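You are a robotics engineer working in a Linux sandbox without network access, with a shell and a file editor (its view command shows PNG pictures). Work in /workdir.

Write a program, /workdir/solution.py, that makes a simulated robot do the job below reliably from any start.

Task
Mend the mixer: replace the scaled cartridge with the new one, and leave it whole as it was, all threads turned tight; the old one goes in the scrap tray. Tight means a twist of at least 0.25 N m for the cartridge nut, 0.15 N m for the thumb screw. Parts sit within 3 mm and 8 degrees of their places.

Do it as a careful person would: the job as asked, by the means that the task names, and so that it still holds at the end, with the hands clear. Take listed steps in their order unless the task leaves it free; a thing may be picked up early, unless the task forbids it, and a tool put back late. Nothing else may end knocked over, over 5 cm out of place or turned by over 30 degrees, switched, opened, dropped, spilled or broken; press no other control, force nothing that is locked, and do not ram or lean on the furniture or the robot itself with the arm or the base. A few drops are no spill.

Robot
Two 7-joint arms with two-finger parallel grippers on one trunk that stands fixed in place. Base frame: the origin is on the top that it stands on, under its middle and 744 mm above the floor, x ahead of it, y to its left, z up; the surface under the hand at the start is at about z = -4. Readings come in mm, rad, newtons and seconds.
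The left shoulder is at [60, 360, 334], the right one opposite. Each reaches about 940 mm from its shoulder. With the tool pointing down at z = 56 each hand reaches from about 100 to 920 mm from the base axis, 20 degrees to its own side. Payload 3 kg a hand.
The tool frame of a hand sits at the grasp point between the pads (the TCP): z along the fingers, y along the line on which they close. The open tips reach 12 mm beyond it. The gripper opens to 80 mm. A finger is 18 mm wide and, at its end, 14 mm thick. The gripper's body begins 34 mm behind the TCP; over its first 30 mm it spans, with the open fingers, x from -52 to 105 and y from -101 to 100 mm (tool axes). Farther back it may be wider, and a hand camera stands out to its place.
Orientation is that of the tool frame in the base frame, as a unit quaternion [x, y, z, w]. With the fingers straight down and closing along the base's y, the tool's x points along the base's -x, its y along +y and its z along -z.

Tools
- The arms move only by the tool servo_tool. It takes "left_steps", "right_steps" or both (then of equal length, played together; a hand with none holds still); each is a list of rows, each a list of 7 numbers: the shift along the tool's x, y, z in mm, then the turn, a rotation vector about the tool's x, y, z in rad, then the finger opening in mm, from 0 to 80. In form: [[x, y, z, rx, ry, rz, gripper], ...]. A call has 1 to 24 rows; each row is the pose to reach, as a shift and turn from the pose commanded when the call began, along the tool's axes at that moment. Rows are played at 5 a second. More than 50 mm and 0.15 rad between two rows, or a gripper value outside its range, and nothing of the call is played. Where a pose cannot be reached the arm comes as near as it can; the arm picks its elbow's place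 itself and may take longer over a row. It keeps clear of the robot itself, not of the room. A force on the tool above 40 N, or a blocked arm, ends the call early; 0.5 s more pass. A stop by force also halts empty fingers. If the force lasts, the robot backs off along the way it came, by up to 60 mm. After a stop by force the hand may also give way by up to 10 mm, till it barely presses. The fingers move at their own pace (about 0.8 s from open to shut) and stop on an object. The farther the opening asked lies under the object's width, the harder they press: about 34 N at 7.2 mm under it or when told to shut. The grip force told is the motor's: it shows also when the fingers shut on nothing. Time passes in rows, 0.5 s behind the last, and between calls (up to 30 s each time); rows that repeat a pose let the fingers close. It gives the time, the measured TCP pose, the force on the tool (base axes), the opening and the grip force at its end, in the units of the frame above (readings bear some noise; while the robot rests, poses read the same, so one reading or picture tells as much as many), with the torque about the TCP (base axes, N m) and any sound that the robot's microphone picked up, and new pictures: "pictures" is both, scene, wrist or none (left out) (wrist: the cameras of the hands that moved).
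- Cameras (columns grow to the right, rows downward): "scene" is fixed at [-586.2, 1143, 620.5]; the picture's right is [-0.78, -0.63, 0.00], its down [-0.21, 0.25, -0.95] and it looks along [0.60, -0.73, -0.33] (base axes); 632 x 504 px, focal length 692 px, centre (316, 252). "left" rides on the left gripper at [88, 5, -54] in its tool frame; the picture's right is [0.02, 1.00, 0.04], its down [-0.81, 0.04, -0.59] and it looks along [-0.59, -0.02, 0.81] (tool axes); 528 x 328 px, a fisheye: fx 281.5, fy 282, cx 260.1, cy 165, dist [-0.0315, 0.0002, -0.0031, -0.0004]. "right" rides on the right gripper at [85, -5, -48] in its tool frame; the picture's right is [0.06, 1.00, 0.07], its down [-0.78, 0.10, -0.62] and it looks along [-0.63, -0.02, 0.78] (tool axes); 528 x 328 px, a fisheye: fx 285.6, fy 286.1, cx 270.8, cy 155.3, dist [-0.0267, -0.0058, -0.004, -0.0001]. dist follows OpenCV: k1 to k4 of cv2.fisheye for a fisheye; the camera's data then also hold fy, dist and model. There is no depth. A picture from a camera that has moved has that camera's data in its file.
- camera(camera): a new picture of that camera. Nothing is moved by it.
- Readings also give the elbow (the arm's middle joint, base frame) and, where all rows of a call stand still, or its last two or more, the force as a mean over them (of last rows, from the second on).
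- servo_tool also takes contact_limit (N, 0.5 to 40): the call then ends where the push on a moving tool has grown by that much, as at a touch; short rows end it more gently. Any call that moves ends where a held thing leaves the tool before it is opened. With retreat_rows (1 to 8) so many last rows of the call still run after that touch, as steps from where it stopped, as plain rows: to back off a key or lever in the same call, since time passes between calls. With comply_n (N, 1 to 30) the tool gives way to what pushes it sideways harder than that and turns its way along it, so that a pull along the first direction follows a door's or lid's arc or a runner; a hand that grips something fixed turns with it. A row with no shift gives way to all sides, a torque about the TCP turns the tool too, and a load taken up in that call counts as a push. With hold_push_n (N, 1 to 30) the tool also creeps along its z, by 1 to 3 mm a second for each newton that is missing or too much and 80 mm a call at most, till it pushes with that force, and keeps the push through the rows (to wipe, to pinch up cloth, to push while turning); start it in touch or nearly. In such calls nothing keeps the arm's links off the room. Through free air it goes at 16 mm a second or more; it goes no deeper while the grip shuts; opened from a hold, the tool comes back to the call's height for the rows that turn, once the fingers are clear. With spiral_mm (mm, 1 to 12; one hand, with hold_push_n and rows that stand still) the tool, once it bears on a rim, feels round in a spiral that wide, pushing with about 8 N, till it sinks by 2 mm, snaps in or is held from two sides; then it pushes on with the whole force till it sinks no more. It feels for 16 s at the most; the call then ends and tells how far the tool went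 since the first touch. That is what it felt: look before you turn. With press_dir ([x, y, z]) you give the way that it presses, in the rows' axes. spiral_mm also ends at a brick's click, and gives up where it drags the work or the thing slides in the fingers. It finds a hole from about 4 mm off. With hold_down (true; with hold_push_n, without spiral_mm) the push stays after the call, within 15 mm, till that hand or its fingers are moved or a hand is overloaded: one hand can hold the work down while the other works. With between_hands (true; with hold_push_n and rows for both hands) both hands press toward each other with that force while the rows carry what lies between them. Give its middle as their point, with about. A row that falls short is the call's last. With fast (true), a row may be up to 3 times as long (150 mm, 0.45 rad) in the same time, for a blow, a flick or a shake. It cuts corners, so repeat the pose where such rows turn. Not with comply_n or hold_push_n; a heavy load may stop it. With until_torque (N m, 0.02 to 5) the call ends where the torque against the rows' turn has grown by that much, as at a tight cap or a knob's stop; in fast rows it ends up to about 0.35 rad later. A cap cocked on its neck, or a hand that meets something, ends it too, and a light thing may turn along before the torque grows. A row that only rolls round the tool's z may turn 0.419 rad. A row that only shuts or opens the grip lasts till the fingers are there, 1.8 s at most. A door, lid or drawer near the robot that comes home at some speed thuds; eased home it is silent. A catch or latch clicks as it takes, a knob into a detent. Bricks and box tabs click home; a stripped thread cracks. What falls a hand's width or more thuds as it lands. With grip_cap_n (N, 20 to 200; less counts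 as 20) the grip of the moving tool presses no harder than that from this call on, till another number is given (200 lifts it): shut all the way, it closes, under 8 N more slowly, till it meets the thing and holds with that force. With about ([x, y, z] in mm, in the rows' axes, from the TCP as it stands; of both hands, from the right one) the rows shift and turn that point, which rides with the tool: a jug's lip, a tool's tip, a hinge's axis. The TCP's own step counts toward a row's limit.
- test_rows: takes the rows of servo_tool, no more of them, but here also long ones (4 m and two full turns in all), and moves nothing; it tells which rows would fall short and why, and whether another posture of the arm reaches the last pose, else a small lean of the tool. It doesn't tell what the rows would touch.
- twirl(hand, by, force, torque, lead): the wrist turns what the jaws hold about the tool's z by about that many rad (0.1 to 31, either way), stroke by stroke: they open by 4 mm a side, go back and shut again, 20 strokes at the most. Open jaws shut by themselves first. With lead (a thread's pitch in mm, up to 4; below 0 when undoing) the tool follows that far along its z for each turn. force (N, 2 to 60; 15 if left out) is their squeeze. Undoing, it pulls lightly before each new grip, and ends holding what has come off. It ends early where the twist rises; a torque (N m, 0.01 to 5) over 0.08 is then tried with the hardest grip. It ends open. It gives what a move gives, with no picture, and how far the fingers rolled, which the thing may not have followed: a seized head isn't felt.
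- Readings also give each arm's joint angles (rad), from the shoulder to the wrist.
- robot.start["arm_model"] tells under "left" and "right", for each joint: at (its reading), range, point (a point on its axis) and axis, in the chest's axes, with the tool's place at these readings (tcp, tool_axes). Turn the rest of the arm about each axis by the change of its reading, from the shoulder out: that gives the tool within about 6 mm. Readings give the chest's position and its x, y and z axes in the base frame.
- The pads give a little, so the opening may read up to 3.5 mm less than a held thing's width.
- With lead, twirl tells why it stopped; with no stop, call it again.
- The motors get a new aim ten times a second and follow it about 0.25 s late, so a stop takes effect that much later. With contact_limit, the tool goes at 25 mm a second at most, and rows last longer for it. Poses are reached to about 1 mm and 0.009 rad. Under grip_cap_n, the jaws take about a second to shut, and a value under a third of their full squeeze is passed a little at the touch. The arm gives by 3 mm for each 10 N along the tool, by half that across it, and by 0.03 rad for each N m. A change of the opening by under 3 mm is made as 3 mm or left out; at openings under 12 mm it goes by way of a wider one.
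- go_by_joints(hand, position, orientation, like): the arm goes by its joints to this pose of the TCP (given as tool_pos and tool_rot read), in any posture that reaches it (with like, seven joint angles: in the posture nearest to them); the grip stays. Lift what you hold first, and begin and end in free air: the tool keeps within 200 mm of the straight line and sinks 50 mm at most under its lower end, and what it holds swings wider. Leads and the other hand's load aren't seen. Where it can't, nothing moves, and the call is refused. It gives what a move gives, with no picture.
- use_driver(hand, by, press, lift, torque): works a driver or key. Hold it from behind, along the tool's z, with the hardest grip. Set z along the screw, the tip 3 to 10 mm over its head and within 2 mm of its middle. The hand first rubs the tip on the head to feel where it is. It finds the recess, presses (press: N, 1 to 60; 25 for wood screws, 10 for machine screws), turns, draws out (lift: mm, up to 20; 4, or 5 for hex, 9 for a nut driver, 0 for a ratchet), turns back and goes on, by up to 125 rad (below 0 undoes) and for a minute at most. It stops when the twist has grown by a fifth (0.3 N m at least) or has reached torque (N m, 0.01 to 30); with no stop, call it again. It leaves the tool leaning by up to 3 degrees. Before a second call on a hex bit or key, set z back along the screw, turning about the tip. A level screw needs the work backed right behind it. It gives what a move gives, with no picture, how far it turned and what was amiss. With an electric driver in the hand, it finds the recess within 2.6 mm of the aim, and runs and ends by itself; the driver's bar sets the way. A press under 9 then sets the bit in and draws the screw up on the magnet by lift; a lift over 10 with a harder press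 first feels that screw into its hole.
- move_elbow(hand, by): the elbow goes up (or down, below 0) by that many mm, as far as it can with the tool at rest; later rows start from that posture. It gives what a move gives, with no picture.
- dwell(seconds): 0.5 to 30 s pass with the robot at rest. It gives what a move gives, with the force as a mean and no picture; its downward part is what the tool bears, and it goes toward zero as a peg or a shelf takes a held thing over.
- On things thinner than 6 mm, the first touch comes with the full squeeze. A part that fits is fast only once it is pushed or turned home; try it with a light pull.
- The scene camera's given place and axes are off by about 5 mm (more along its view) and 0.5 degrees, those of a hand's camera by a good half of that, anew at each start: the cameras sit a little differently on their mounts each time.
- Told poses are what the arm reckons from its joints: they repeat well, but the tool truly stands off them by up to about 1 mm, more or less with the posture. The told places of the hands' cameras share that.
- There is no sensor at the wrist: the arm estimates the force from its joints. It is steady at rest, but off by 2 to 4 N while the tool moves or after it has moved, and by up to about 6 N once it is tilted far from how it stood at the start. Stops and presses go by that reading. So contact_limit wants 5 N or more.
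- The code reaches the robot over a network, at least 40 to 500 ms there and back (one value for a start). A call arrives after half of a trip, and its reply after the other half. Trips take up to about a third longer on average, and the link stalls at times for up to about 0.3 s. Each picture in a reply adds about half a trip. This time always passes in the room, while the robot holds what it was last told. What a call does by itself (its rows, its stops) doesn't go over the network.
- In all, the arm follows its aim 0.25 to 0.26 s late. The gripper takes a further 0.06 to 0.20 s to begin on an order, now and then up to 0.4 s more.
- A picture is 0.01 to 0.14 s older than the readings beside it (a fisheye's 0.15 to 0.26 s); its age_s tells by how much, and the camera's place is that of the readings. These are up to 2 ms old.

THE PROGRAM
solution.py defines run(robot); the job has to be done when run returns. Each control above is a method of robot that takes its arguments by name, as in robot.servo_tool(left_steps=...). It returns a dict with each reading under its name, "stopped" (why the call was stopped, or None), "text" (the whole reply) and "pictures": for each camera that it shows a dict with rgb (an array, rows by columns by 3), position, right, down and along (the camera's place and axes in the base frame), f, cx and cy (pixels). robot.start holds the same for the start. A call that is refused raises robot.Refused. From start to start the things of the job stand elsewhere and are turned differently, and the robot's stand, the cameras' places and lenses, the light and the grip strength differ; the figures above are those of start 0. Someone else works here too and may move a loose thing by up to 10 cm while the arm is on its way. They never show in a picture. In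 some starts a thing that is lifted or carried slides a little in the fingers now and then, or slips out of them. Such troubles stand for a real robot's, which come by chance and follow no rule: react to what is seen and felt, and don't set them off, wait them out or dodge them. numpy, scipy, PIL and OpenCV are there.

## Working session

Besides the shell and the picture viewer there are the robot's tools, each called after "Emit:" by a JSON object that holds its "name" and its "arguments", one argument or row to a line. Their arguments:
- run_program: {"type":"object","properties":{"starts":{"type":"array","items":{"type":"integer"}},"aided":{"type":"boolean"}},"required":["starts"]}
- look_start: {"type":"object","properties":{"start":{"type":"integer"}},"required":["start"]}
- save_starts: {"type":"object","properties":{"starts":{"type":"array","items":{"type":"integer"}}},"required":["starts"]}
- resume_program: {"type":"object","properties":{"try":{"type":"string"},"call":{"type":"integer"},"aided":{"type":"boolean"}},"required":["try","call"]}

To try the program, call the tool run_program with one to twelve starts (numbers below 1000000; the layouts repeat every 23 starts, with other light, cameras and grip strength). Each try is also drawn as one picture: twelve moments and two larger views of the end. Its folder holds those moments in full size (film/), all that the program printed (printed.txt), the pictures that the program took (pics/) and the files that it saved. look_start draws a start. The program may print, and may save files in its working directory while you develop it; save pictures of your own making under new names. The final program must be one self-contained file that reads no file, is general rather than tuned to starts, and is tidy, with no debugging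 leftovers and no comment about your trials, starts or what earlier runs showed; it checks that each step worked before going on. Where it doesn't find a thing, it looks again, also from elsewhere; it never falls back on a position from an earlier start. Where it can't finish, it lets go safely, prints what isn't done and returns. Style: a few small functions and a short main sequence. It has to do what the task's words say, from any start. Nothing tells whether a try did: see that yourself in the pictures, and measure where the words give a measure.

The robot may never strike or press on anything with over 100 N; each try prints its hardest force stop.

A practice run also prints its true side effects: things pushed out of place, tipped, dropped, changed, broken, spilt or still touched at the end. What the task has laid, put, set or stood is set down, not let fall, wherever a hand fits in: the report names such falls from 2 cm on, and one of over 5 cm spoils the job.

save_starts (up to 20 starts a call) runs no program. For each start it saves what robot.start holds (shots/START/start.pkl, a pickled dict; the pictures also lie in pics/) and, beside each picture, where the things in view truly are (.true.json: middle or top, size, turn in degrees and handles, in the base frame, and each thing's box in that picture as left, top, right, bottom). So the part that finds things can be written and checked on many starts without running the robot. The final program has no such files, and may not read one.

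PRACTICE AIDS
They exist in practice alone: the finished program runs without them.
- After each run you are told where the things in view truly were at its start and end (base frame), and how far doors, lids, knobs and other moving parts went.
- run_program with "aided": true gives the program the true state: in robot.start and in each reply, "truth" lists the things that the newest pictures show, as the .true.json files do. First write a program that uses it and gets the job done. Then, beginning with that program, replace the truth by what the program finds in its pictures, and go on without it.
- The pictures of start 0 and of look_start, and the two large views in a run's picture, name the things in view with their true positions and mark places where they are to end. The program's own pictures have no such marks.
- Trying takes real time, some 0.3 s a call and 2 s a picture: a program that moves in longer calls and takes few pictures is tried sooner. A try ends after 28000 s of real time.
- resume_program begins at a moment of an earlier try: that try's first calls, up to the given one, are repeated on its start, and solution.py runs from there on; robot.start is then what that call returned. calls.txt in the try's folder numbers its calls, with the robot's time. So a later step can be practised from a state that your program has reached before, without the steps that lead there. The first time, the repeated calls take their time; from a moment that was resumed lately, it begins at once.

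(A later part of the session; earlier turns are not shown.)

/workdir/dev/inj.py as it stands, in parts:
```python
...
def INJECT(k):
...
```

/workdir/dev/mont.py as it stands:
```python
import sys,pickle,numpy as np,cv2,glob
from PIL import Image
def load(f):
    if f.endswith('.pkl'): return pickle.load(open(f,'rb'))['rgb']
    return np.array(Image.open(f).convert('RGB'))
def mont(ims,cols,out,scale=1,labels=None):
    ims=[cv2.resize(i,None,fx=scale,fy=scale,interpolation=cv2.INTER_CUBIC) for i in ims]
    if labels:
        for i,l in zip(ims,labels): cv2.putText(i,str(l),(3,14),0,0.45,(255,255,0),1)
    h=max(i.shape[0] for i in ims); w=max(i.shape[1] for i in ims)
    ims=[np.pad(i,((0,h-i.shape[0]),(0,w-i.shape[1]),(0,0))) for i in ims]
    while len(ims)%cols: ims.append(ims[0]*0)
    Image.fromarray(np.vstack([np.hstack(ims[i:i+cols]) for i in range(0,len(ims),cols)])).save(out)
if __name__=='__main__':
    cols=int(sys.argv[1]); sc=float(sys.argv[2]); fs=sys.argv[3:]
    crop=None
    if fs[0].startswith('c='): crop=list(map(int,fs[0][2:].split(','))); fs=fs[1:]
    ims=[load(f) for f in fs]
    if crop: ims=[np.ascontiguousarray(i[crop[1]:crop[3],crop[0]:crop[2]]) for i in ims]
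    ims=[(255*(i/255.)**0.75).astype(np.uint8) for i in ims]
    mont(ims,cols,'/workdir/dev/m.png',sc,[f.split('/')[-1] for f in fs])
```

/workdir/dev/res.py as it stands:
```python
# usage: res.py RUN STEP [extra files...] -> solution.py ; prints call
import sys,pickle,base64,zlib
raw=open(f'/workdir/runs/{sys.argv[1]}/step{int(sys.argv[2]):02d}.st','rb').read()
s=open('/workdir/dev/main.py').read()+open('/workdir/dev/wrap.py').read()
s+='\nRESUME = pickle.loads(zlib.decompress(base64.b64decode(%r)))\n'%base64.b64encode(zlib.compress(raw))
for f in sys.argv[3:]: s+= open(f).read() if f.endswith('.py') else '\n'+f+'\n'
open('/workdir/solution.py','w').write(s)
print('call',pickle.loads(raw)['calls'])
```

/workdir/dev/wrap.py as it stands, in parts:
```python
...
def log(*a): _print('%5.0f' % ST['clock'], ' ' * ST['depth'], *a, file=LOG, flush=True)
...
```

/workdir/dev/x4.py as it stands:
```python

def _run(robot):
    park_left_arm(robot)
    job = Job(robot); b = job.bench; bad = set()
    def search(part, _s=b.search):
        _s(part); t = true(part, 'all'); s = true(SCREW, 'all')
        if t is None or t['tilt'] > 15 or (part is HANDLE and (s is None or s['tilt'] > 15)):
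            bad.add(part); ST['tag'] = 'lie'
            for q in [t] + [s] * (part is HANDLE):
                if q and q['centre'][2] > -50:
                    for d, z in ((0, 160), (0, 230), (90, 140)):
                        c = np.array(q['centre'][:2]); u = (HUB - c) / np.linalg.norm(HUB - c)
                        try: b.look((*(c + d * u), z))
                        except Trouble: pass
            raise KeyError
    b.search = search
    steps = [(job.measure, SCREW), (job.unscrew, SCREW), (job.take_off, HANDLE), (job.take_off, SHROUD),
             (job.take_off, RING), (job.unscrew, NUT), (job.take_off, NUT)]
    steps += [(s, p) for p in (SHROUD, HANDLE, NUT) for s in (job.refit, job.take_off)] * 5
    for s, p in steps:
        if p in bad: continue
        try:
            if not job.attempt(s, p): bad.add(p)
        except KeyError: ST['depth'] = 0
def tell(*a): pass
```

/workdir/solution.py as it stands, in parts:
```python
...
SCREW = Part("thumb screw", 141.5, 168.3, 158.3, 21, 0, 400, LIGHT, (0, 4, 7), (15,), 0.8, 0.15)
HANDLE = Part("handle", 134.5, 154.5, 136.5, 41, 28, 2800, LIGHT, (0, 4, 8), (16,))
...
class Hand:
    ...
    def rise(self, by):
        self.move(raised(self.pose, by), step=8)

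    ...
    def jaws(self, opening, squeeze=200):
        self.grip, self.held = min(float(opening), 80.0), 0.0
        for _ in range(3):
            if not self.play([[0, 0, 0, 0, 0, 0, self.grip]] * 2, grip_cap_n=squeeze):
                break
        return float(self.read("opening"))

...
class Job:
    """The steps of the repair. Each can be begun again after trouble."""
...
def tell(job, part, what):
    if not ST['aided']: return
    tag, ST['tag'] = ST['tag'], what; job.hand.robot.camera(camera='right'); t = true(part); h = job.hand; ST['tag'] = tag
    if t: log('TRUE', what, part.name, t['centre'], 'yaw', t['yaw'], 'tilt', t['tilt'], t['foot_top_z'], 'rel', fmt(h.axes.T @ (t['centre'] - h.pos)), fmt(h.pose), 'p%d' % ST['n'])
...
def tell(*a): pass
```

Emit:
{"name": "run_program", "arguments": {
  "starts": [201,204,206,209,215,219,122,143,131,121,126,128],
  "aided": true
}}

```text
start 201: the program ran to its end; ended at 9 s after 5 calls; force stops 0; side effects: none; picture: runs/048_start201/film.png
truly, at the start (base frame, mm): mixer handle middle [155.0, 62.0, 128.0], turned -101.0 degrees; tap shroud middle [186.0, 57.0, 106.0], turned -101.0 degrees; thumb screw middle [186.0, 57.0, 138.0], turned 66.0 degrees; scrap top [173.0, -145.0, -5.0], turned -103.0 degrees; leaflet middle [507.0, 351.0, 129.0], turned -102.0 degrees; screw rest middle [282.0, 376.0, 15.0], turned -174.0 degrees
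truly, at the end (base frame, mm): mixer handle middle [155.0, 62.0, 128.0], turned -101.0 degrees; tap shroud middle [186.0, 57.0, 106.0], turned -101.0 degrees; thumb screw middle [186.0, 57.0, 138.0], turned 66.0 degrees; scrap top [173.0, -145.0, -5.0], turned -103.0 degrees

start 204: the program ran to its end; ended at 9 s after 5 calls; force stops 0; side effects: none; picture: runs/048_start204/film.png
truly, at the start (base frame, mm): new cartridge middle [244.0, 287.0, 40.0], turned -7.0 degrees; mixer handle middle [113.0, 187.0, 139.0], turned -86.0 degrees; tap shroud middle [146.0, 190.0, 117.0], turned -86.0 degrees; thumb screw middle [146.0, 190.0, 149.0], turned -167.0 degrees; scrap top [190.0, -47.0, 2.0], turned -95.0 degrees; leaflet middle [334.0, 594.0, 123.0], turned -88.0 degrees
truly, at the end (base frame, mm): new cartridge middle [244.0, 287.0, 40.0], turned -7.0 degrees; mixer handle middle [113.0, 187.0, 139.0], turned -86.0 degrees; tap shroud middle [146.0, 190.0, 117.0], turned -86.0 degrees; thumb screw middle [146.0, 190.0, 149.0], turned -167.0 degrees; scrap top [190.0, -47.0, 2.0], turned -95.0 degrees

start 206: the program ran to its end; ended at 8 s after 5 calls; force stops 0; side effects: none; picture: runs/048_start206/film.png
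truly, at the start (base frame, mm): new cartridge middle [269.0, 258.0, 42.0], turned 175.0 degrees; mixer handle middle [143.0, 209.0, 146.0], turned -98.0 degrees; tap shroud middle [177.0, 204.0, 122.0], turned -98.0 degrees; thumb screw middle [177.0, 204.0, 155.0], turned -98.0 degrees; scrap top [165.0, -36.0, 3.0], turned -100.0 degrees; leaflet middle [430.0, 586.0, 122.0], turned -85.0 degrees; screw rest middle [177.0, 508.0, 9.0], turned -58.0 degrees
truly, at the end (base frame, mm): new cartridge middle [269.0, 258.0, 42.0], turned 175.0 degrees; mixer handle middle [143.0, 209.0, 146.0], turned -98.0 degrees; tap shroud middle [177.0, 204.0, 122.0], turned -98.0 degrees; thumb screw middle [177.0, 204.0, 155.0], turned -98.0 degrees; scrap top [165.0, -36.0, 3.0], turned -100.0 degrees

start 209: the program ran to its end; ended at 9 s after 5 calls; force stops 0; side effects: none; picture: runs/048_start209/film.png
truly, at the start (base frame, mm): new cartridge middle [187.0, 243.0, 43.0], turned 87.0 degrees; mixer handle middle [141.0, 93.0, 150.0], turned -101.0 degrees; tap shroud middle [175.0, 87.0, 126.0], turned -101.0 degrees; thumb screw middle [175.0, 87.0, 160.0], turned 125.0 degrees; scrap top [166.0, -135.0, 2.0], turned -117.0 degrees; leaflet middle [423.0, 371.0, 121.0], turned -102.0 degrees; screw rest middle [181.0, 384.0, 8.0], turned -69.0 degrees
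truly, at the end (base frame, mm): new cartridge middle [187.0, 243.0, 43.0], turned 87.0 degrees; mixer handle middle [141.0, 93.0, 150.0], turned -101.0 degrees; tap shroud middle [175.0, 87.0, 126.0], turned -101.0 degrees; thumb screw middle [175.0, 87.0, 160.0], turned 125.0 degrees; scrap top [166.0, -135.0, 2.0], turned -117.0 degrees

start 215: the program ran to its end; ended at 9 s after 5 calls; force stops 0; side effects: none; picture: runs/048_start215/film.png
truly, at the start (base frame, mm): new cartridge middle [219.0, 264.0, 40.0], turned -146.0 degrees; mixer handle middle [137.0, 132.0, 137.0], turned -102.0 degrees; tap shroud middle [168.0, 125.0, 115.0], turned -102.0 degrees; thumb screw middle [168.0, 125.0, 147.0], turned -147.0 degrees; leaflet middle [489.0, 303.0, 125.0], turned -106.0 degrees; screw rest middle [205.0, 411.0, 23.0], turned -103.0 degrees
truly, at the end (base frame, mm): new cartridge middle [219.0, 264.0, 40.0], turned -146.0 degrees; mixer handle middle [137.0, 132.0, 137.0], turned -102.0 degrees; tap shroud middle [168.0, 125.0, 115.0], turned -102.0 degrees; thumb screw middle [168.0, 125.0, 147.0], turned -147.0 degrees; leaflet middle [489.0, 303.0, 125.0], turned -106.0 degrees

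start 219: the program ran to its end; ended at 8 s after 5 calls; force stops 0; side effects: none; picture: runs/048_start219/film.png
truly, at the start (base frame, mm): new cartridge middle [315.0, 112.0, 41.0], turned -82.0 degrees; mixer handle middle [168.0, 124.0, 152.0], turned -104.0 degrees; tap shroud middle [203.0, 116.0, 126.0], turned -104.0 degrees; thumb screw middle [203.0, 116.0, 161.0], turned -104.0 degrees; scrap top [168.0, -102.0, -1.0], turned -105.0 degrees; screw rest middle [326.0, 451.0, 22.0], turned -122.0 degrees; leaflet middle [531.0, 282.0, 132.0], turned -100.0 degrees
truly, at the end (base frame, mm): new cartridge middle [315.0, 112.0, 41.0], turned -82.0 degrees; mixer handle middle [168.0, 124.0, 152.0], turned -104.0 degrees; tap shroud middle [203.0, 116.0, 126.0], turned -104.0 degrees; thumb screw middle [203.0, 116.0, 161.0], turned -104.0 degrees; scrap top [168.0, -102.0, -1.0], turned -105.0 degrees; leaflet middle [531.0, 282.0, 132.0], turned -100.0 degrees

start 122: the program ran to its end; ended at 9 s after 5 calls; force stops 0; side effects: none; picture: runs/048_start122/film.png
truly, at the start (base frame, mm): new cartridge middle [26.0, 201.0, 40.0], turned 26.0 degrees; mixer handle middle [132.0, 98.0, 150.0], turned -104.0 degrees; tap shroud middle [167.0, 90.0, 125.0], turned -104.0 degrees; thumb screw middle [167.0, 90.0, 160.0], turned 38.0 degrees; scrap top [145.0, -144.0, -2.0], turned -104.0 degrees; leaflet middle [483.0, 373.0, 135.0], turned -91.0 degrees; screw rest middle [293.0, 388.0, 5.0], turned 69.0 degrees
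truly, at the end (base frame, mm): new cartridge middle [26.0, 201.0, 40.0], turned 26.0 degrees; mixer handle middle [132.0, 98.0, 150.0], turned -104.0 degrees; tap shroud middle [167.0, 90.0, 125.0], turned -104.0 degrees; thumb screw middle [167.0, 90.0, 160.0], turned 38.0 degrees; scrap top [145.0, -144.0, -2.0], turned -104.0 degrees

start 143: the program ran to its end; ended at 9 s after 5 calls; force stops 0; side effects: none; picture: runs/048_start143/film.png
truly, at the start (base frame, mm): new cartridge middle [361.0, 203.0, 42.0], turned 14.0 degrees; mixer handle middle [107.0, 164.0, 149.0], turned -91.0 degrees; tap shroud middle [142.0, 164.0, 124.0], turned -91.0 degrees; thumb screw middle [142.0, 164.0, 159.0], turned 67.0 degrees; scrap top [136.0, -66.0, 1.0], turned -86.0 degrees; leaflet middle [387.0, 529.0, 128.0], turned -93.0 degrees; screw rest middle [130.0, 507.0, 7.0], turned -58.0 degrees
truly, at the end (base frame, mm): new cartridge middle [361.0, 203.0, 42.0], turned 14.0 degrees; mixer handle middle [107.0, 164.0, 149.0], turned -91.0 degrees; tap shroud middle [142.0, 164.0, 124.0], turned -91.0 degrees; thumb screw middle [142.0, 164.0, 159.0], turned 67.0 degrees; scrap top [136.0, -66.0, 1.0], turned -86.0 degrees

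start 131: the program ran to its end; ended at 10 s after 5 calls; force stops 0; side effects: none; picture: runs/048_start131/film.png
truly, at the start (base frame, mm): new cartridge middle [96.0, 155.0, 37.0], turned 40.0 degrees; mixer handle middle [142.0, 102.0, 146.0], turned -104.0 degrees; tap shroud middle [177.0, 93.0, 122.0], turned -104.0 degrees; thumb screw middle [177.0, 93.0, 159.0], turned -84.0 degrees; scrap top [126.0, -152.0, -5.0], turned -124.0 degrees; leaflet middle [524.0, 403.0, 121.0], turned -108.0 degrees
truly, at the end (base frame, mm): new cartridge middle [96.0, 155.0, 37.0], turned 40.0 degrees; mixer handle middle [142.0, 102.0, 146.0], turned -104.0 degrees; tap shroud middle [177.0, 93.0, 122.0], turned -104.0 degrees; thumb screw middle [177.0, 93.0, 159.0], turned -84.0 degrees; scrap top [126.0, -152.0, -5.0], turned -124.0 degrees

start 121: the program ran to its end; ended at 9 s after 5 calls; force stops 0; side effects: none; picture: runs/048_start121/film.png
truly, at the start (base frame, mm): new cartridge middle [238.0, 345.0, 40.0], turned -42.0 degrees; mixer handle middle [167.0, 172.0, 149.0], turned -99.0 degrees; tap shroud middle [202.0, 166.0, 124.0], turned -99.0 degrees; thumb screw middle [202.0, 166.0, 159.0], turned 2.0 degrees; scrap top [195.0, -67.0, -2.0], turned -90.0 degrees; leaflet middle [442.0, 346.0, 118.0], turned -99.0 degrees; screw rest middle [227.0, 427.0, 5.0], turned -72.0 degrees
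truly, at the end (base frame, mm): new cartridge middle [238.0, 345.0, 40.0], turned -42.0 degrees; mixer handle middle [167.0, 172.0, 149.0], turned -99.0 degrees; tap shroud middle [202.0, 166.0, 124.0], turned -99.0 degrees; thumb screw middle [202.0, 166.0, 159.0], turned 2.0 degrees; scrap top [195.0, -67.0, -2.0], turned -90.0 degrees; leaflet middle [442.0, 346.0, 118.0], turned -99.0 degrees

start 126: the program ran to its end; ended at 8 s after 5 calls; force stops 0; side effects: none; picture: runs/048_start126/film.png
truly, at the start (base frame, mm): new cartridge middle [338.0, 270.0, 33.0], turned -133.0 degrees; mixer handle middle [116.0, 191.0, 132.0], turned -84.0 degrees; tap shroud middle [149.0, 194.0, 110.0], turned -84.0 degrees; thumb screw middle [149.0, 194.0, 143.0], turned -149.0 degrees; scrap top [207.0, -19.0, -5.0], turned -103.0 degrees; leaflet middle [387.0, 569.0, 135.0], turned -79.0 degrees
truly, at the end (base frame, mm): new cartridge middle [338.0, 270.0, 33.0], turned -133.0 degrees; mixer handle middle [116.0, 191.0, 132.0], turned -84.0 degrees; tap shroud middle [149.0, 194.0, 110.0], turned -84.0 degrees; scrap top [207.0, -19.0, -5.0], turned -103.0 degrees

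start 128: the program ran to its end; ended at 10 s after 5 calls; force stops 0; side effects: none; picture: runs/048_start128/film.png
truly, at the start (base frame, mm): new cartridge middle [132.0, 188.0, 37.0], turned 134.0 degrees; mixer handle middle [144.0, -2.0, 134.0], turned -96.0 degrees; tap shroud middle [176.0, -5.0, 112.0], turned -96.0 degrees; thumb screw middle [176.0, -5.0, 144.0], turned 103.0 degrees; scrap top [183.0, -233.0, 0.0], turned -105.0 degrees; leaflet middle [461.0, 359.0, 130.0], turned -90.0 degrees; screw rest middle [245.0, 320.0, 6.0], turned -52.0 degrees
truly, at the end (base frame, mm): new cartridge middle [132.0, 188.0, 37.0], turned 134.0 degrees; mixer handle middle [144.0, -2.0, 134.0], turned -96.0 degrees; tap shroud middle [176.0, -5.0, 112.0], turned -96.0 degrees; thumb screw middle [176.0, -5.0, 144.0], turned 103.0 degrees; scrap top [183.0, -233.0, 0.0], turned -105.0 degrees
```

```bash
cd /workdir && cat > dev/sum2.sh <<'E'
for d in /workdir/runs/$1_*; do echo "== $(basename $d) last: $(grep STEP $d/log.txt | tail -1 | cut -c8-44) | $(tail -1 $d/log.txt | cut -c1-30)"; grep -hE "TROUBLE|CRASH|Error|TRUE FELL|Not done|INJECT |recover " $d/log.txt | grep -v "PRINT [a-z]" | sed 's/  */ /g; s/TROUBLE in //; s/the held thing left the tool/SLIP/; s/ call [0-9]*//; s/TRUE FELL/ =/' | cut -c1-${W:-110} | awk '{k=$0; sub(/^ *[0-9]+/,"",k); if(k ~ /^ recover/){ if(p) printf " <%s>", substr(k,10); p=0; next} if(!(k in s)){s[k]=1; printf "%s%s", (n++?"\n":""), $0; p=1} else p=0} END{if(n) print ""}' | head -${N:-12}; done
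E
bash dev/sum2.sh 048
```

```text
== 048_start121 last: p(job, 'step%02d.st' % ST['k']); log( | 
 8 CRASH Traceback (most recentlast):
AttributeError: Can't get local object '_run.<locals>.search'
== 048_start122 last: p(job, 'step%02d.st' % ST['k']); log( | 
 8 CRASH Traceback (most recentlast):
AttributeError: Can't get local object '_run.<locals>.search'
== 048_start126 last: p(job, 'step%02d.st' % ST['k']); log( | 
 8 CRASH Traceback (most recentlast):
AttributeError: Can't get local object '_run.<locals>.search'
== 048_start128 last: p(job, 'step%02d.st' % ST['k']); log( | 
 9 CRASH Traceback (most recentlast):
AttributeError: Can't get local object '_run.<locals>.search'
== 048_start131 last: p(job, 'step%02d.st' % ST['k']); log( | 
 9 CRASH Traceback (most recentlast):
AttributeError: Can't get local object '_run.<locals>.search'
== 048_start143 last: p(job, 'step%02d.st' % ST['k']); log( | 
 9 CRASH Traceback (most recentlast):
AttributeError: Can't get local object '_run.<locals>.search'
== 048_start201 last: p(job, 'step%02d.st' % ST['k']); log( | 
 9 CRASH Traceback (most recentlast):
AttributeError: Can't get local object '_run.<locals>.search'
== 048_start204 last: p(job, 'step%02d.st' % ST['k']); log( | 
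 8 CRASH Traceback (most recentlast):
AttributeError: Can't get local object '_run.<locals>.search'
== 048_start206 last: p(job, 'step%02d.st' % ST['k']); log( | 
 8 CRASH Traceback (most recentlast):
AttributeError: Can't get local object '_run.<locals>.search'
== 048_start209 last: p(job, 'step%02d.st' % ST['k']); log( | 
 8 CRASH Traceback (most recentlast):
AttributeError: Can't get local object '_run.<locals>.search'
== 048_start215 last: p(job, 'step%02d.st' % ST['k']); log( | 
 9 CRASH Traceback (most recentlast):
AttributeError: Can't get local object '_run.<locals>.search'
== 048_start219 last: p(job, 'step%02d.st' % ST['k']); log( | 
 8 CRASH Traceback (most recentlast):
AttributeError: Can't get local object '_run.<locals>.search'
```

```bash
cd /workdir && sed -i 's/def search(part, _s=b.search):/def search(b, part, _s=Bench.search):/; s/_s(part); t/_s(b, part); t/; s/b.search = search/Bench.search = search/' dev/x4.py && cat dev/main.py dev/wrap.py dev/x4.py > solution.py
```

```text
(no output)
```

Emit:
{"name": "run_program", "arguments": {
  "starts": [201,204,206,209,215,219,122,143],
  "aided": true
}}

```text
start 201: the program ran to its end; ended at 1180 s after 702 calls; force stops 0; side effects: none; picture: runs/049_start201/film.png
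truly, at the start (base frame, mm): mixer handle middle [155.0, 62.0, 128.0], turned -101.0 degrees; tap shroud middle [186.0, 57.0, 106.0], turned -101.0 degrees; thumb screw middle [186.0, 57.0, 138.0], turned 66.0 degrees; scrap top [173.0, -145.0, -5.0], turned -103.0 degrees; leaflet middle [507.0, 351.0, 129.0], turned -102.0 degrees; screw rest middle [282.0, 376.0, 15.0], turned -174.0 degrees
truly, at the end (base frame, mm): new cartridge middle [96.0, 170.0, 32.0], turned -23.0 degrees; limiter ring middle [440.0, -72.0, -4.0], turned -102.0 degrees; mixer handle middle [341.0, 10.0, 1.0], turned -101.0 degrees; cartridge nut middle [306.0, -151.0, 9.0], turned 37.0 degrees; tap shroud middle [404.0, -161.0, 3.0], turned -100.0 degrees; thumb screw middle [373.0, 4.0, 9.0], turned 54.0 degrees; scaled cartridge middle [186.0, 57.0, 92.0], turned -101.0 degrees; scrap top [173.0, -145.0, -5.0], turned -103.0 degrees; scrap tray middle [173.0, -145.0, 6.0], turned -103.0 degrees; leaflet middle [507.0, 351.0, 129.0], turned -102.0 degrees; screw rest middle [282.0, 376.0, 15.0], turned -174.0 degrees

start 204: the program ran to its end; ended at 1571 s after 783 calls; force stops 0; side effects: none; picture: runs/049_start204/film.png
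truly, at the start (base frame, mm): new cartridge middle [244.0, 287.0, 40.0], turned -7.0 degrees; mixer handle middle [113.0, 187.0, 139.0], turned -86.0 degrees; tap shroud middle [146.0, 190.0, 117.0], turned -86.0 degrees; thumb screw middle [146.0, 190.0, 149.0], turned -167.0 degrees; scrap top [190.0, -47.0, 2.0], turned -95.0 degrees; leaflet middle [334.0, 594.0, 123.0], turned -88.0 degrees
truly, at the end (base frame, mm): new cartridge middle [244.0, 287.0, 40.0], turned -7.0 degrees; limiter ring middle [397.0, 223.0, 2.0], turned -84.0 degrees; mixer handle middle [316.0, 140.0, 7.0], turned -86.0 degrees; cartridge nut middle [437.0, 95.0, 7.0], turned 80.0 degrees; tap shroud middle [342.0, 44.0, 9.0], turned 79.0 degrees; thumb screw middle [349.0, 143.0, 16.0], turned 37.0 degrees; scaled cartridge middle [146.0, 189.0, 102.0], turned -86.0 degrees; scrap top [190.0, -47.0, 2.0], turned -95.0 degrees; scrap tray middle [190.0, -47.0, 13.0], turned -95.0 degrees

start 206: the program ran to its end; ended at 849 s after 516 calls; force stops 0; side effects: none; picture: runs/049_start206/film.png
truly, at the start (base frame, mm): new cartridge middle [269.0, 258.0, 42.0], turned 175.0 degrees; mixer handle middle [143.0, 209.0, 146.0], turned -98.0 degrees; tap shroud middle [177.0, 204.0, 122.0], turned -98.0 degrees; thumb screw middle [177.0, 204.0, 155.0], turned -98.0 degrees; scrap top [165.0, -36.0, 3.0], turned -100.0 degrees; leaflet middle [430.0, 586.0, 122.0], turned -85.0 degrees; screw rest middle [177.0, 508.0, 9.0], turned -58.0 degrees
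truly, at the end (base frame, mm):

start 209: the program ran to its end; ended at 1562 s after 905 calls; force stops 0; side effects: none; picture: runs/049_start209/film.png
truly, at the start (base frame, mm): new cartridge middle [187.0, 243.0, 43.0], turned 87.0 degrees; mixer handle middle [141.0, 93.0, 150.0], turned -101.0 degrees; tap shroud middle [175.0, 87.0, 126.0], turned -101.0 degrees; thumb screw middle [175.0, 87.0, 160.0], turned 125.0 degrees; scrap top [166.0, -135.0, 2.0], turned -117.0 degrees; leaflet middle [423.0, 371.0, 121.0], turned -102.0 degrees; screw rest middle [181.0, 384.0, 8.0], turned -69.0 degrees
truly, at the end (base frame, mm): new cartridge middle [187.0, 243.0, 43.0], turned 87.0 degrees; limiter ring middle [443.0, -53.0, 3.0], turned -100.0 degrees; mixer handle middle [337.0, 43.0, 8.0], turned -101.0 degrees; cartridge nut middle [333.0, -156.0, 8.0], turned 133.0 degrees; tap shroud middle [481.0, 60.0, 23.0], turned 34.0 degrees; thumb screw middle [373.0, 36.0, 18.0], turned -129.0 degrees; scaled cartridge middle [175.0, 87.0, 110.0], turned -101.0 degrees; scrap top [166.0, -135.0, 2.0], turned -117.0 degrees; scrap tray middle [166.0, -135.0, 13.0], turned -117.0 degrees

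start 215: the program ran to its end; ended at 1343 s after 724 calls; force stops 1, the hardest at 40 N; side effects: none; picture: runs/049_start215/film.png
truly, at the start (base frame, mm): new cartridge middle [219.0, 264.0, 40.0], turned -146.0 degrees; mixer handle middle [137.0, 132.0, 137.0], turned -102.0 degrees; tap shroud middle [168.0, 125.0, 115.0], turned -102.0 degrees; thumb screw middle [168.0, 125.0, 147.0], turned -147.0 degrees; leaflet middle [489.0, 303.0, 125.0], turned -106.0 degrees; screw rest middle [205.0, 411.0, 23.0], turned -103.0 degrees
truly, at the end (base frame, mm): new cartridge middle [219.0, 264.0, 40.0], turned -146.0 degrees; limiter ring middle [428.0, -36.0, 4.0], turned -102.0 degrees; mixer handle middle [293.0, 10.0, 9.0], turned -102.0 degrees; cartridge nut middle [427.0, -131.0, 8.0], turned -124.0 degrees; tap shroud middle [327.0, -100.0, 11.0], turned -99.0 degrees; thumb screw middle [324.0, 3.0, 17.0], turned -53.0 degrees; scaled cartridge middle [168.0, 125.0, 101.0], turned -102.0 degrees; scrap top [157.0, -104.0, 3.0], turned -89.0 degrees; scrap tray middle [157.0, -104.0, 13.0], turned -89.0 degrees; leaflet middle [489.0, 303.0, 125.0], turned -106.0 degrees

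start 219: the program ran to its end; ended at 1330 s after 781 calls; force stops 2, the hardest at 45 N; side effects: none; picture: runs/049_start219/film.png
truly, at the start (base frame, mm): new cartridge middle [315.0, 112.0, 41.0], turned -82.0 degrees; mixer handle middle [168.0, 124.0, 152.0], turned -104.0 degrees; tap shroud middle [203.0, 116.0, 126.0], turned -104.0 degrees; thumb screw middle [203.0, 116.0, 161.0], turned -104.0 degrees; scrap top [168.0, -102.0, -1.0], turned -105.0 degrees; screw rest middle [326.0, 451.0, 22.0], turned -122.0 degrees; leaflet middle [531.0, 282.0, 132.0], turned -100.0 degrees
truly, at the end (base frame, mm): new cartridge middle [315.0, 112.0, 41.0], turned -82.0 degrees; limiter ring middle [457.0, -76.0, 0.0], turned -103.0 degrees; mixer handle middle [99.0, 49.0, 6.0], turned 43.0 degrees; cartridge nut middle [353.0, -40.0, 6.0], turned -9.0 degrees; tap shroud middle [331.0, -144.0, 8.0], turned -100.0 degrees; thumb screw middle [143.0, 70.0, 18.0], turned -114.0 degrees; scaled cartridge middle [202.0, 116.0, 111.0], turned -104.0 degrees; scrap top [168.0, -102.0, -1.0], turned -105.0 degrees; leaflet middle [531.0, 282.0, 132.0], turned -100.0 degrees

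start 122: the program ran to its end; ended at 1438 s after 842 calls; force stops 0; side effects: none; picture: runs/049_start122/film.png
truly, at the start (base frame, mm): new cartridge middle [26.0, 201.0, 40.0], turned 26.0 degrees; mixer handle middle [132.0, 98.0, 150.0], turned -104.0 degrees; tap shroud middle [167.0, 90.0, 125.0], turned -104.0 degrees; thumb screw middle [167.0, 90.0, 160.0], turned 38.0 degrees; scrap top [145.0, -144.0, -2.0], turned -104.0 degrees; leaflet middle [483.0, 373.0, 135.0], turned -91.0 degrees; screw rest middle [293.0, 388.0, 5.0], turned 69.0 degrees
truly, at the end (base frame, mm):

start 143: the program ran to its end; ended at 1396 s after 757 calls; force stops 0; side effects: none; picture: runs/049_start143/film.png
truly, at the start (base frame, mm): new cartridge middle [361.0, 203.0, 42.0], turned 14.0 degrees; mixer handle middle [107.0, 164.0, 149.0], turned -91.0 degrees; tap shroud middle [142.0, 164.0, 124.0], turned -91.0 degrees; thumb screw middle [142.0, 164.0, 159.0], turned 67.0 degrees; scrap top [136.0, -66.0, 1.0], turned -86.0 degrees; leaflet middle [387.0, 529.0, 128.0], turned -93.0 degrees; screw rest middle [130.0, 507.0, 7.0], turned -58.0 degrees
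truly, at the end (base frame, mm): new cartridge middle [361.0, 203.0, 42.0], turned 14.0 degrees; limiter ring middle [446.0, 35.0, 2.0], turned -106.0 degrees; mixer handle middle [285.0, 62.0, 7.0], turned -92.0 degrees; cartridge nut middle [409.0, -67.0, 17.0], turned 110.0 degrees; tap shroud middle [304.0, -45.0, 9.0], turned -100.0 degrees; thumb screw middle [321.0, 61.0, 17.0], turned -97.0 degrees; scaled cartridge middle [142.0, 164.0, 109.0], turned -91.0 degrees; scrap top [136.0, -66.0, 1.0], turned -86.0 degrees; scrap tray middle [136.0, -66.0, 12.0], turned -86.0 degrees
```

```bash
cd /workdir && bash dev/sum2.sh 049
```

```text
== 049_start122 last: STEP 32 take_off cartridge nut call 8 |  1438  END
 236 approach SLIP [415.7 -72.0 183.7 2.00 0.00] open 8.9  <limiter ring>
 271  = limiter ring unseen
 679 approach SLIP [277.2 41.8 184.7 2.41 0.00] open 0.0  <handle>
 711 search it is not in sight [252.0 170.6 381.8 0.00 0.50] open 80.0 
 770 approach SLIP [166.8 89.0 170.8 2.00 -0.00] open 15.6  <cartridge nut>
 1294 shut_on the fingers did not find the part [315.2 -75.6 13.5 2.00 0.00] open 0.0  <shroud>
== 049_start143 last: STEP 36 refit cartridge nut call 709 |  1396  END
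 268 approach SLIP [428.7 46.9 182.5 2.20 -0.01] open 11.2  <limiter ring>
 302  = limiter ring [446.0, 35.0, 2.0] yaw -106.0 tilt 0 [-3.0, 6.0]
 1344 approach SLIP [411.9 -64.5 128.3 2.00 0.00] open 10.8  <cartridge nut>
 1379  = cartridge nut [409.0, -67.0, 17.0] yaw 110.0 tilt 90 [-9.0, 43.0]
== 049_start201 last: STEP 32 take_off handle call 690 |  1180  END
 600 approach SLIP [377.0 7.3 41.2 2.45 -0.00] open 0.0  <handle>
 630  = handle [360.0, -19.0, 1.0] yaw -68.0 tilt 0 [-8.0, 10.0]
 630  = thumb screw [390.0, -7.0, 9.0] yaw 85.0 tilt 0 [-3.0, 22.0]
 891 approach SLIP [295.8 -128.7 171.4 2.00 0.01] open 0.0  <cartridge nut>
 921  = cartridge nut [306.0, -151.0, 9.0] yaw 37.0 tilt 90 [-16.0, 35.0]
== 049_start204 last: STEP 37 take_off cartridge nut call 7 |  1571  END
 1394 approach SLIP [348.3 143.6 147.1 2.71 -0.00] open 0.0  <handle>
 1430  = handle [346.0, 111.0, 7.0] yaw -50.0 tilt 0 [-2.0, 17.0]
 1430  = thumb screw [371.0, 132.0, 16.0] yaw 73.0 tilt 0 [3.0, 29.0]
== 049_start206 last: STEP 21 take_off shroud call 505 |   849  END
 315 approach SLIP [420.1 35.4 187.8 2.00 -0.00] open 4.4  <cartridge nut>
 346  = cartridge nut [426.0, 28.0, 9.0] yaw -9.0 tilt 0 [-1.0, 18.0]
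 498 approach SLIP [276.2 135.0 188.6 2.00 0.01] open 0.0  <cartridge nut>
 527  = cartridge nut [304.0, 157.0, 15.0] yaw -159.0 tilt 159 [-1.0, 31.0]
 622 approach SLIP [364.4 124.8 48.5 2.46 -0.00] open 17.2  <handle>
 653  = handle unseen
 653  = thumb screw unseen
== 049_start209 last: STEP 34 take_off cartridge nut call 8 |  1562  END
 240 approach SLIP [435.7 -48.7 183.6 2.01 0.00] open 17.6  <limiter ring>
 275  = limiter ring [443.0, -53.0, 3.0] yaw -100.0 tilt 0 [-2.0, 7.0]
 412 approach SLIP [174.5 86.1 177.6 2.00 -0.00] open 23.8  <shroud>
 849 approach SLIP [312.8 -52.7 189.4 2.00 -0.00] open 31.8  <shroud>
 887 search it is not in sight [257.6 164.6 382.7 0.00 0.50] open 80.0 
 1012 approach SLIP [251.0 -31.8 194.6 2.00 0.00] open 0.0  <cartridge nut>
 1045  = cartridge nut [232.0, -2.0, 8.0] yaw 135.0 tilt 0 [-2.0, 18.0]
 1083 search it is not in sight [257.6 164.6 382.7 0.00 0.50] open 79.6  <shroud>
 1507 approach SLIP [174.9 86.3 194.0 2.00 -0.00] open 0.0  <cartridge nut>
 1528 approach SLIP [174.8 86.7 155.9 2.00 0.01] open 15.2  <cartridge nut>
== 049_start215 last: STEP 37 take_off cartridge nut call 7 |  1343  END
== 049_start219 last: STEP 31 take_off cartridge nut call 7 |  1330  END
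 222 approach SLIP [349.3 -56.7 185.1 2.40 -0.01] open 8.4  <handle>
 254  = handle [317.0, -66.0, 6.0] yaw -95.0 tilt 0 [-5.0, 17.0]
 254  = thumb screw [353.0, -69.0, 16.0] yaw 8.0 tilt 0 [2.0, 30.0]
 380 approach SLIP [202.9 116.0 172.5 2.00 -0.00] open 0.0  <cartridge nut>
 563 shut_on the fingers did not find the part [432.4 -172.0 19.4 2.00 0.00] open 0.0  <cartridge nut>
 598  = cartridge nut [432.0, -253.0, 6.0] yaw -8.0 tilt 0 [-5.0, 16.0]
 787 approach SLIP [244.0 68.6 185.4 2.40 -0.00] open 0.0  <handle>
 806 shut_on the fingers did not find the part [197.4 111.8 186.7 2.40 0.00] open 0.0 
 814 shut_on the fingers did not find the part [202.7 116.0 153.4 2.40 0.00] open 17.1  <handle>
 1018 approach SLIP [202.4 115.9 194.1 2.00 0.00] open 0.0  <cartridge nut>
 1298 lower SLIP [352.4 -39.5 32.0 2.00 -0.00] open 14.1  <cartridge nut>
 1330  = cartridge nut [353.0, -40.0, 6.0] yaw -9.0 tilt 0 [-5.0, 16.0]
```

```bash
cd /workdir && sed -n '/recover handle/,+14p' runs/049_start122/log.txt | cut -c1-120 | head -16; sed -n '/recover handle/,+12p' runs/049_start219/log.txt | cut -c1-120 | sed -n '14,24p'; ls runs/049_start122/search* runs/049_start209/search* runs/049_start206/*lie* runs/049_start143/*lie*  runs/049_start201/*lie* | tr '\n' ' '
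```

```text
  679  recover handle
  689    lower -> -8.63 
  690   feel -> -8.63 
  690   search handle
  711    TROUBLE in search it is not in sight [252.0 170.6 381.8 0.00 0.50] open 80.0 call 401 
  711  PRINT recover handle: it is not in sight
  711  STEP 18 refit cartridge nut call 401
  711    find cartridge nut, [456.0 8.0], 14.63
  721      -> ([456.1 8.2], {}) 
  748   lower -> -0.12 
  757    lower -> 4.82 
  758   feel -> 4.82 
  758  STEP 19 take_off cartridge nut call 424
  770     STOP stopped in row 10 (right hand): the held thing left the tool; the commanded pose is now the measured one
  770     TROUBLE in approach the held thing left the tool [166.8 89.0 170.8 2.00 -0.00] open 15.6 call 432 
  915  recover handle
  787  recover handle
  795    lower -> 24.23 
  796   feel -> 24.23 
  805     STOP stopped in row 1 (right hand): the force on the tool passed its limit at 45 N (the readings are from afte
  806     NOTE ['heard: thud']
  806     TROUBLE in shut_on the fingers did not find the part [197.4 111.8 186.7 2.40 0.00] open 0.0 call 488 
  806  PRINT recover handle: the fingers did not find the part
  814     TROUBLE in shut_on the fingers did not find the part [202.7 116.0 153.4 2.40 0.00] open 17.1 call 493 
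  814  PRINT take_off handle: the fingers did not find the part
  814  recover handle
  822     TROUBLE in shut_on the fingers did not find the part [202.7 116.0 153.4 2.40 0.00] open 17.1 call 499 
runs/049_start122/search006_limiter-ring.st runs/049_start122/search015_handle.st runs/049_start122/search024_handle.st runs/049_start122/search031_handle.st runs/049_start122/search038_handle.st runs/049_start122/search045_handle.st runs/049_start122/search052_handle.st runs/049_start143/p030_lie.pkl runs/049_start143/p031_lie.pkl runs/049_start143/p032_lie.pkl runs/049_start201/p026_lie.pkl runs/049_start201/p027_lie.pkl runs/049_start201/p028_lie.pkl runs/049_start206/p019_lie.pkl runs/049_start206/p020_lie.pkl runs/049_start206/p021_lie.pkl runs/049_start209/search006_limiter-ring.st runs/049_start209/search017_shroud.st runs/049_start209/search023_cartridge-nut.st runs/049_start209/search030_shroud.st runs/049_start209/search037_shroud.st runs/049_start209/search044_shroud.st runs/049_start209/search051_shroud.st runs/049_start209/search058_shroud.st 
```

```bash
cd /workdir && python3 dev/mont.py 3 1 runs/049_start122/p01[68]*.pkl runs/049_start209/p01[89]*.pkl runs/049_start206/p02[14]*.pkl runs/049_start143/p03[02]_lie.pkl runs/049_start201/p026_lie.pkl
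```

```text
(no output)
```

View /workdir/dev/m.png

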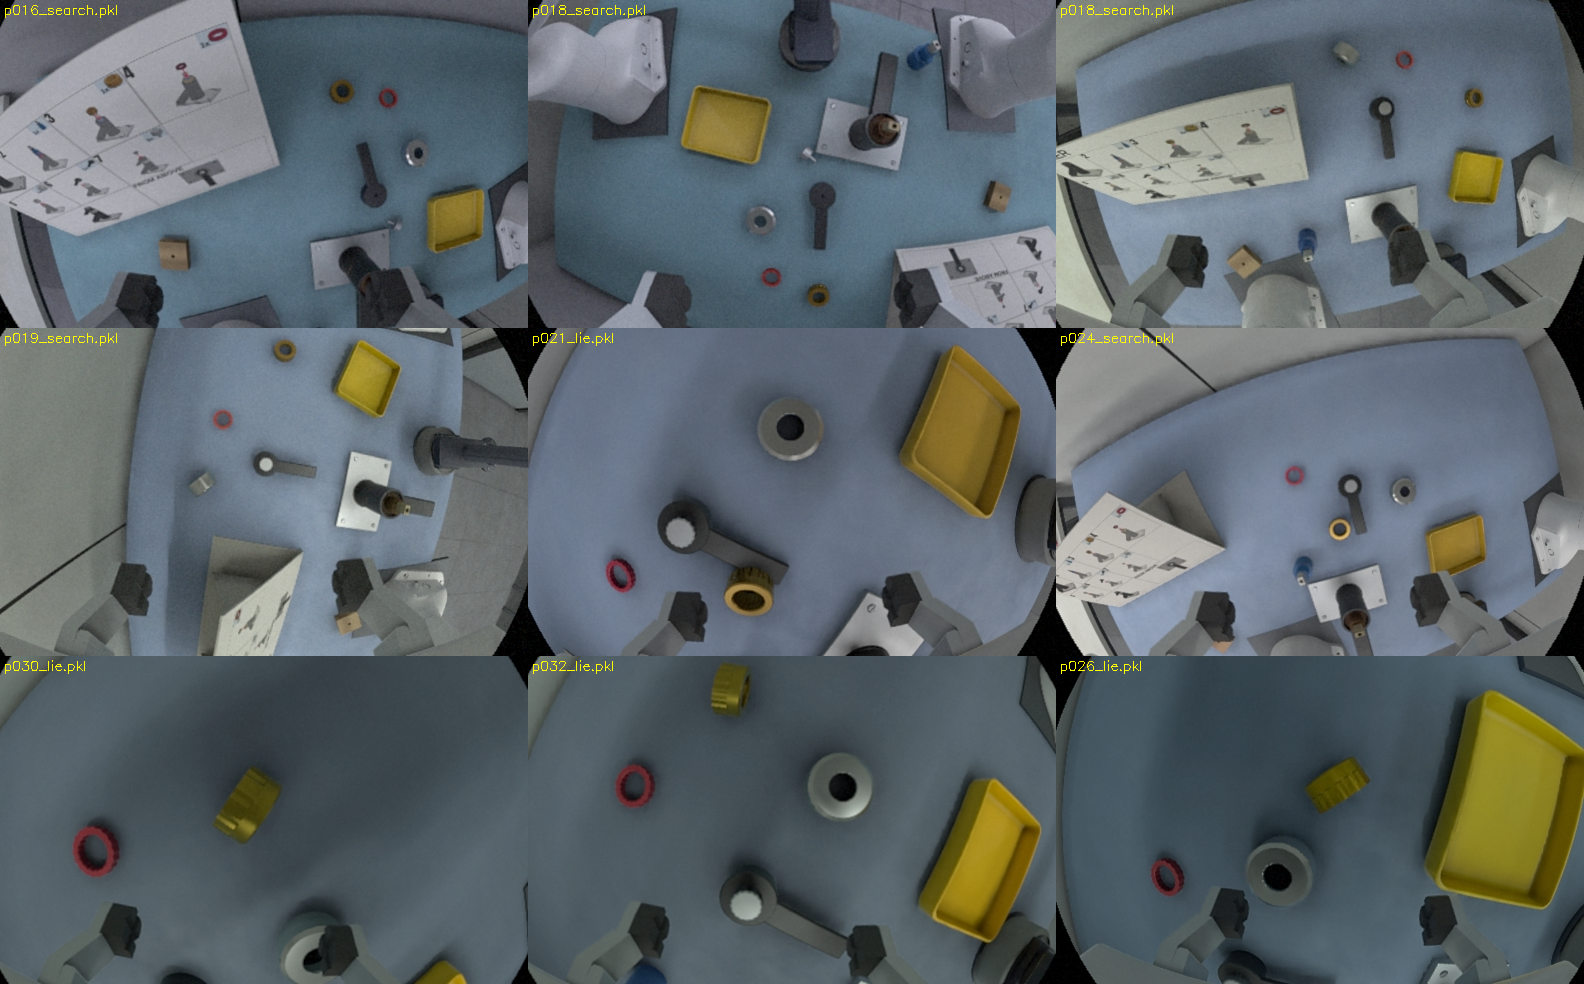

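```bash
cd /workdir && grep "787 .*TROUBLE" runs/049_start219/log.txt; cat > dev/x5.py <<'E'

def peek(job, part):
    hand, b = job.hand, job.bench
    hand.jaws(80); tell(job, HANDLE, 'a'); tell(job, SCREW, 'a')
    hand.rise(40); tell(job, HANDLE, 'b')
peek.__name__ = 'take_off'
Job.take_off = peek
E
python3 dev/res.py 045_start128 3 dev/x5.py LAST=3; cp solution.py dev/s128.py; python3 dev/res.py 049_start219 3 dev/x5.py LAST=3; grep -n "" runs/049_start219/calls.txt | sed -n '474,490p' | cut -c1-200
```

```text
  787     TROUBLE in approach the held thing left the tool [244.0 68.6 185.4 2.40 -0.00] open 0.0 call 474 
call 110
call 135
474:474 786.9 s servo_tool
475:475 788.3 s servo_tool
476:476 788.5 s test_rows
477:477 790.7 s servo_tool
478:478 791.9 s servo_tool
479:479 793.9 s servo_tool
480:480 795.3 s servo_tool
481:481 796.3 s servo_tool
482:482 797.7 s servo_tool
483:483 797.8 s test_rows
484:484 800.1 s servo_tool
485:485 802.2 s servo_tool
486:486 803.7 s servo_tool
487:487 804.8 s servo_tool
488:488 806.3 s servo_tool
489:489 808.0 s servo_tool
490:490 808.1 s test_rows
```

Emit:
{"name": "resume_program", "arguments": {
  "try": "049_start219",
  "call": 474,
  "aided": true
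}}

```text
start 219: the program ran to its end; ended at 792 s after 7 calls; force stops 1, the hardest at 40 N; side effects: none; picture: runs/050_start219/film.png
truly, at the start (base frame, mm): new cartridge middle [315.0, 112.0, 41.0], turned -82.0 degrees; mixer handle middle [168.0, 124.0, 152.0], turned -104.0 degrees; tap shroud middle [203.0, 116.0, 126.0], turned -104.0 degrees; thumb screw middle [203.0, 116.0, 161.0], turned -104.0 degrees; scrap top [168.0, -102.0, -1.0], turned -105.0 degrees; screw rest middle [326.0, 451.0, 22.0], turned -122.0 degrees; leaflet middle [531.0, 282.0, 132.0], turned -100.0 degrees
truly, at the end (base frame, mm): new cartridge middle [315.0, 112.0, 41.0], turned -82.0 degrees; limiter ring middle [457.0, -76.0, 0.0], turned -103.0 degrees; mixer handle middle [165.0, 117.0, 153.0], turned -97.0 degrees; cartridge nut middle [432.0, -172.0, 6.0], turned -8.0 degrees; tap shroud middle [328.0, -157.0, 8.0], turned -103.0 degrees; thumb screw middle [195.0, 102.0, 168.0], turned 21.0 degrees; scaled cartridge middle [203.0, 116.0, 110.0], turned -104.0 degrees; scrap top [168.0, -102.0, -1.0], turned -105.0 degrees; scrap tray middle [168.0, -102.0, 10.0], turned -105.0 degrees; leaflet middle [531.0, 282.0, 132.0], turned -100.0 degrees; screw rest middle [326.0, 451.0, 22.0], turned -122.0 degrees
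```

```bash
cd /workdir && cp dev/s128.py solution.py
```

```text
(no output)
```

Emit:
{"name": "resume_program", "arguments": {
  "try": "045_start128",
  "call": 118,
  "aided": true
}}

```text
start 128: the program ran to its end; ended at 182 s after 7 calls; force stops 0; side effects: none; picture: runs/051_start128/film.png
truly, at the start (base frame, mm): new cartridge middle [132.0, 188.0, 37.0], turned 134.0 degrees; mixer handle middle [144.0, -2.0, 134.0], turned -96.0 degrees; tap shroud middle [176.0, -5.0, 112.0], turned -96.0 degrees; thumb screw middle [176.0, -5.0, 144.0], turned 103.0 degrees; scrap top [183.0, -233.0, 0.0], turned -105.0 degrees; leaflet middle [461.0, 359.0, 130.0], turned -90.0 degrees; screw rest middle [245.0, 320.0, 6.0], turned -52.0 degrees
truly, at the end (base frame, mm): new cartridge middle [132.0, 188.0, 37.0], turned 134.0 degrees; mixer handle middle [143.0, 1.0, 117.0], turned -101.0 degrees; tap shroud middle [176.0, -5.0, 112.0], turned -96.0 degrees; thumb screw middle [149.0, 0.0, 149.0], turned -111.0 degrees; scaled cartridge middle [176.0, -5.0, 98.0], turned -96.0 degrees; scrap top [183.0, -233.0, 0.0], turned -105.0 degrees; scrap tray middle [183.0, -233.0, 11.0], turned -105.0 degrees; screw rest middle [245.0, 320.0, 6.0], turned -52.0 degrees
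```

```bash
cd /workdir && cat runs/05[01]*/log.txt | grep TRUE | cut -c1-160; python3 dev/mont.py 3 1.2 runs/050*/p00[13]*.pkl runs/050*/film/11* runs/051*/p00[13]*.pkl runs/051*/film/11*
```

```text
  789  TRUE a handle [165.0, 117.0, 153.0] yaw -97.0 tilt 37 [118.0, 188.0] rel [-91.0 18.0 32.4] [244.0 68.5 185.4 2.40 -0.00] p1
  789  TRUE a thumb screw [195.0, 102.0, 168.0] yaw 21.0 tilt 37 [148.0, 189.0] rel [-58.9 8.6 17.4] [244.0 68.5 185.4 2.40 -0.00] p2
  791  TRUE b handle [165.0, 117.0, 153.0] yaw -97.0 tilt 37 [118.0, 188.0] rel [-91.1 18.0 72.4] [244.0 68.5 225.4 2.40 -0.00] p3
  791  TRUE done handle [165.0, 117.0, 153.0] yaw -97.0 tilt 37 [118.0, 188.0] rel [-91.1 18.0 72.4] [244.0 68.5 225.4 2.40 -0.00] p4
  179  TRUE a handle [143.0, 1.0, 117.0] yaw -101.0 tilt 59 [68.0, 166.0] rel [-29.5 13.9 58.7] [175.4 -4.10 174.5 2.55 -0.00] p1
  179  TRUE a thumb screw [149.0, 0.0, 149.0] yaw -111.0 tilt 69 [133.0, 166.0] rel [-24.0 11.3 26.6] [175.4 -4.10 174.5 2.55 -0.00] p2
  182  TRUE b handle [143.0, 1.0, 117.0] yaw -101.0 tilt 59 [68.0, 166.0] rel [-29.3 12.8 93.1] [175.4 -4.10 214.5 2.55 -0.00] p3
  182  TRUE done handle [143.0, 1.0, 117.0] yaw -101.0 tilt 59 [68.0, 166.0] rel [-29.3 12.8 93.1] [175.4 -4.10 214.5 2.55 -0.00] p4
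```

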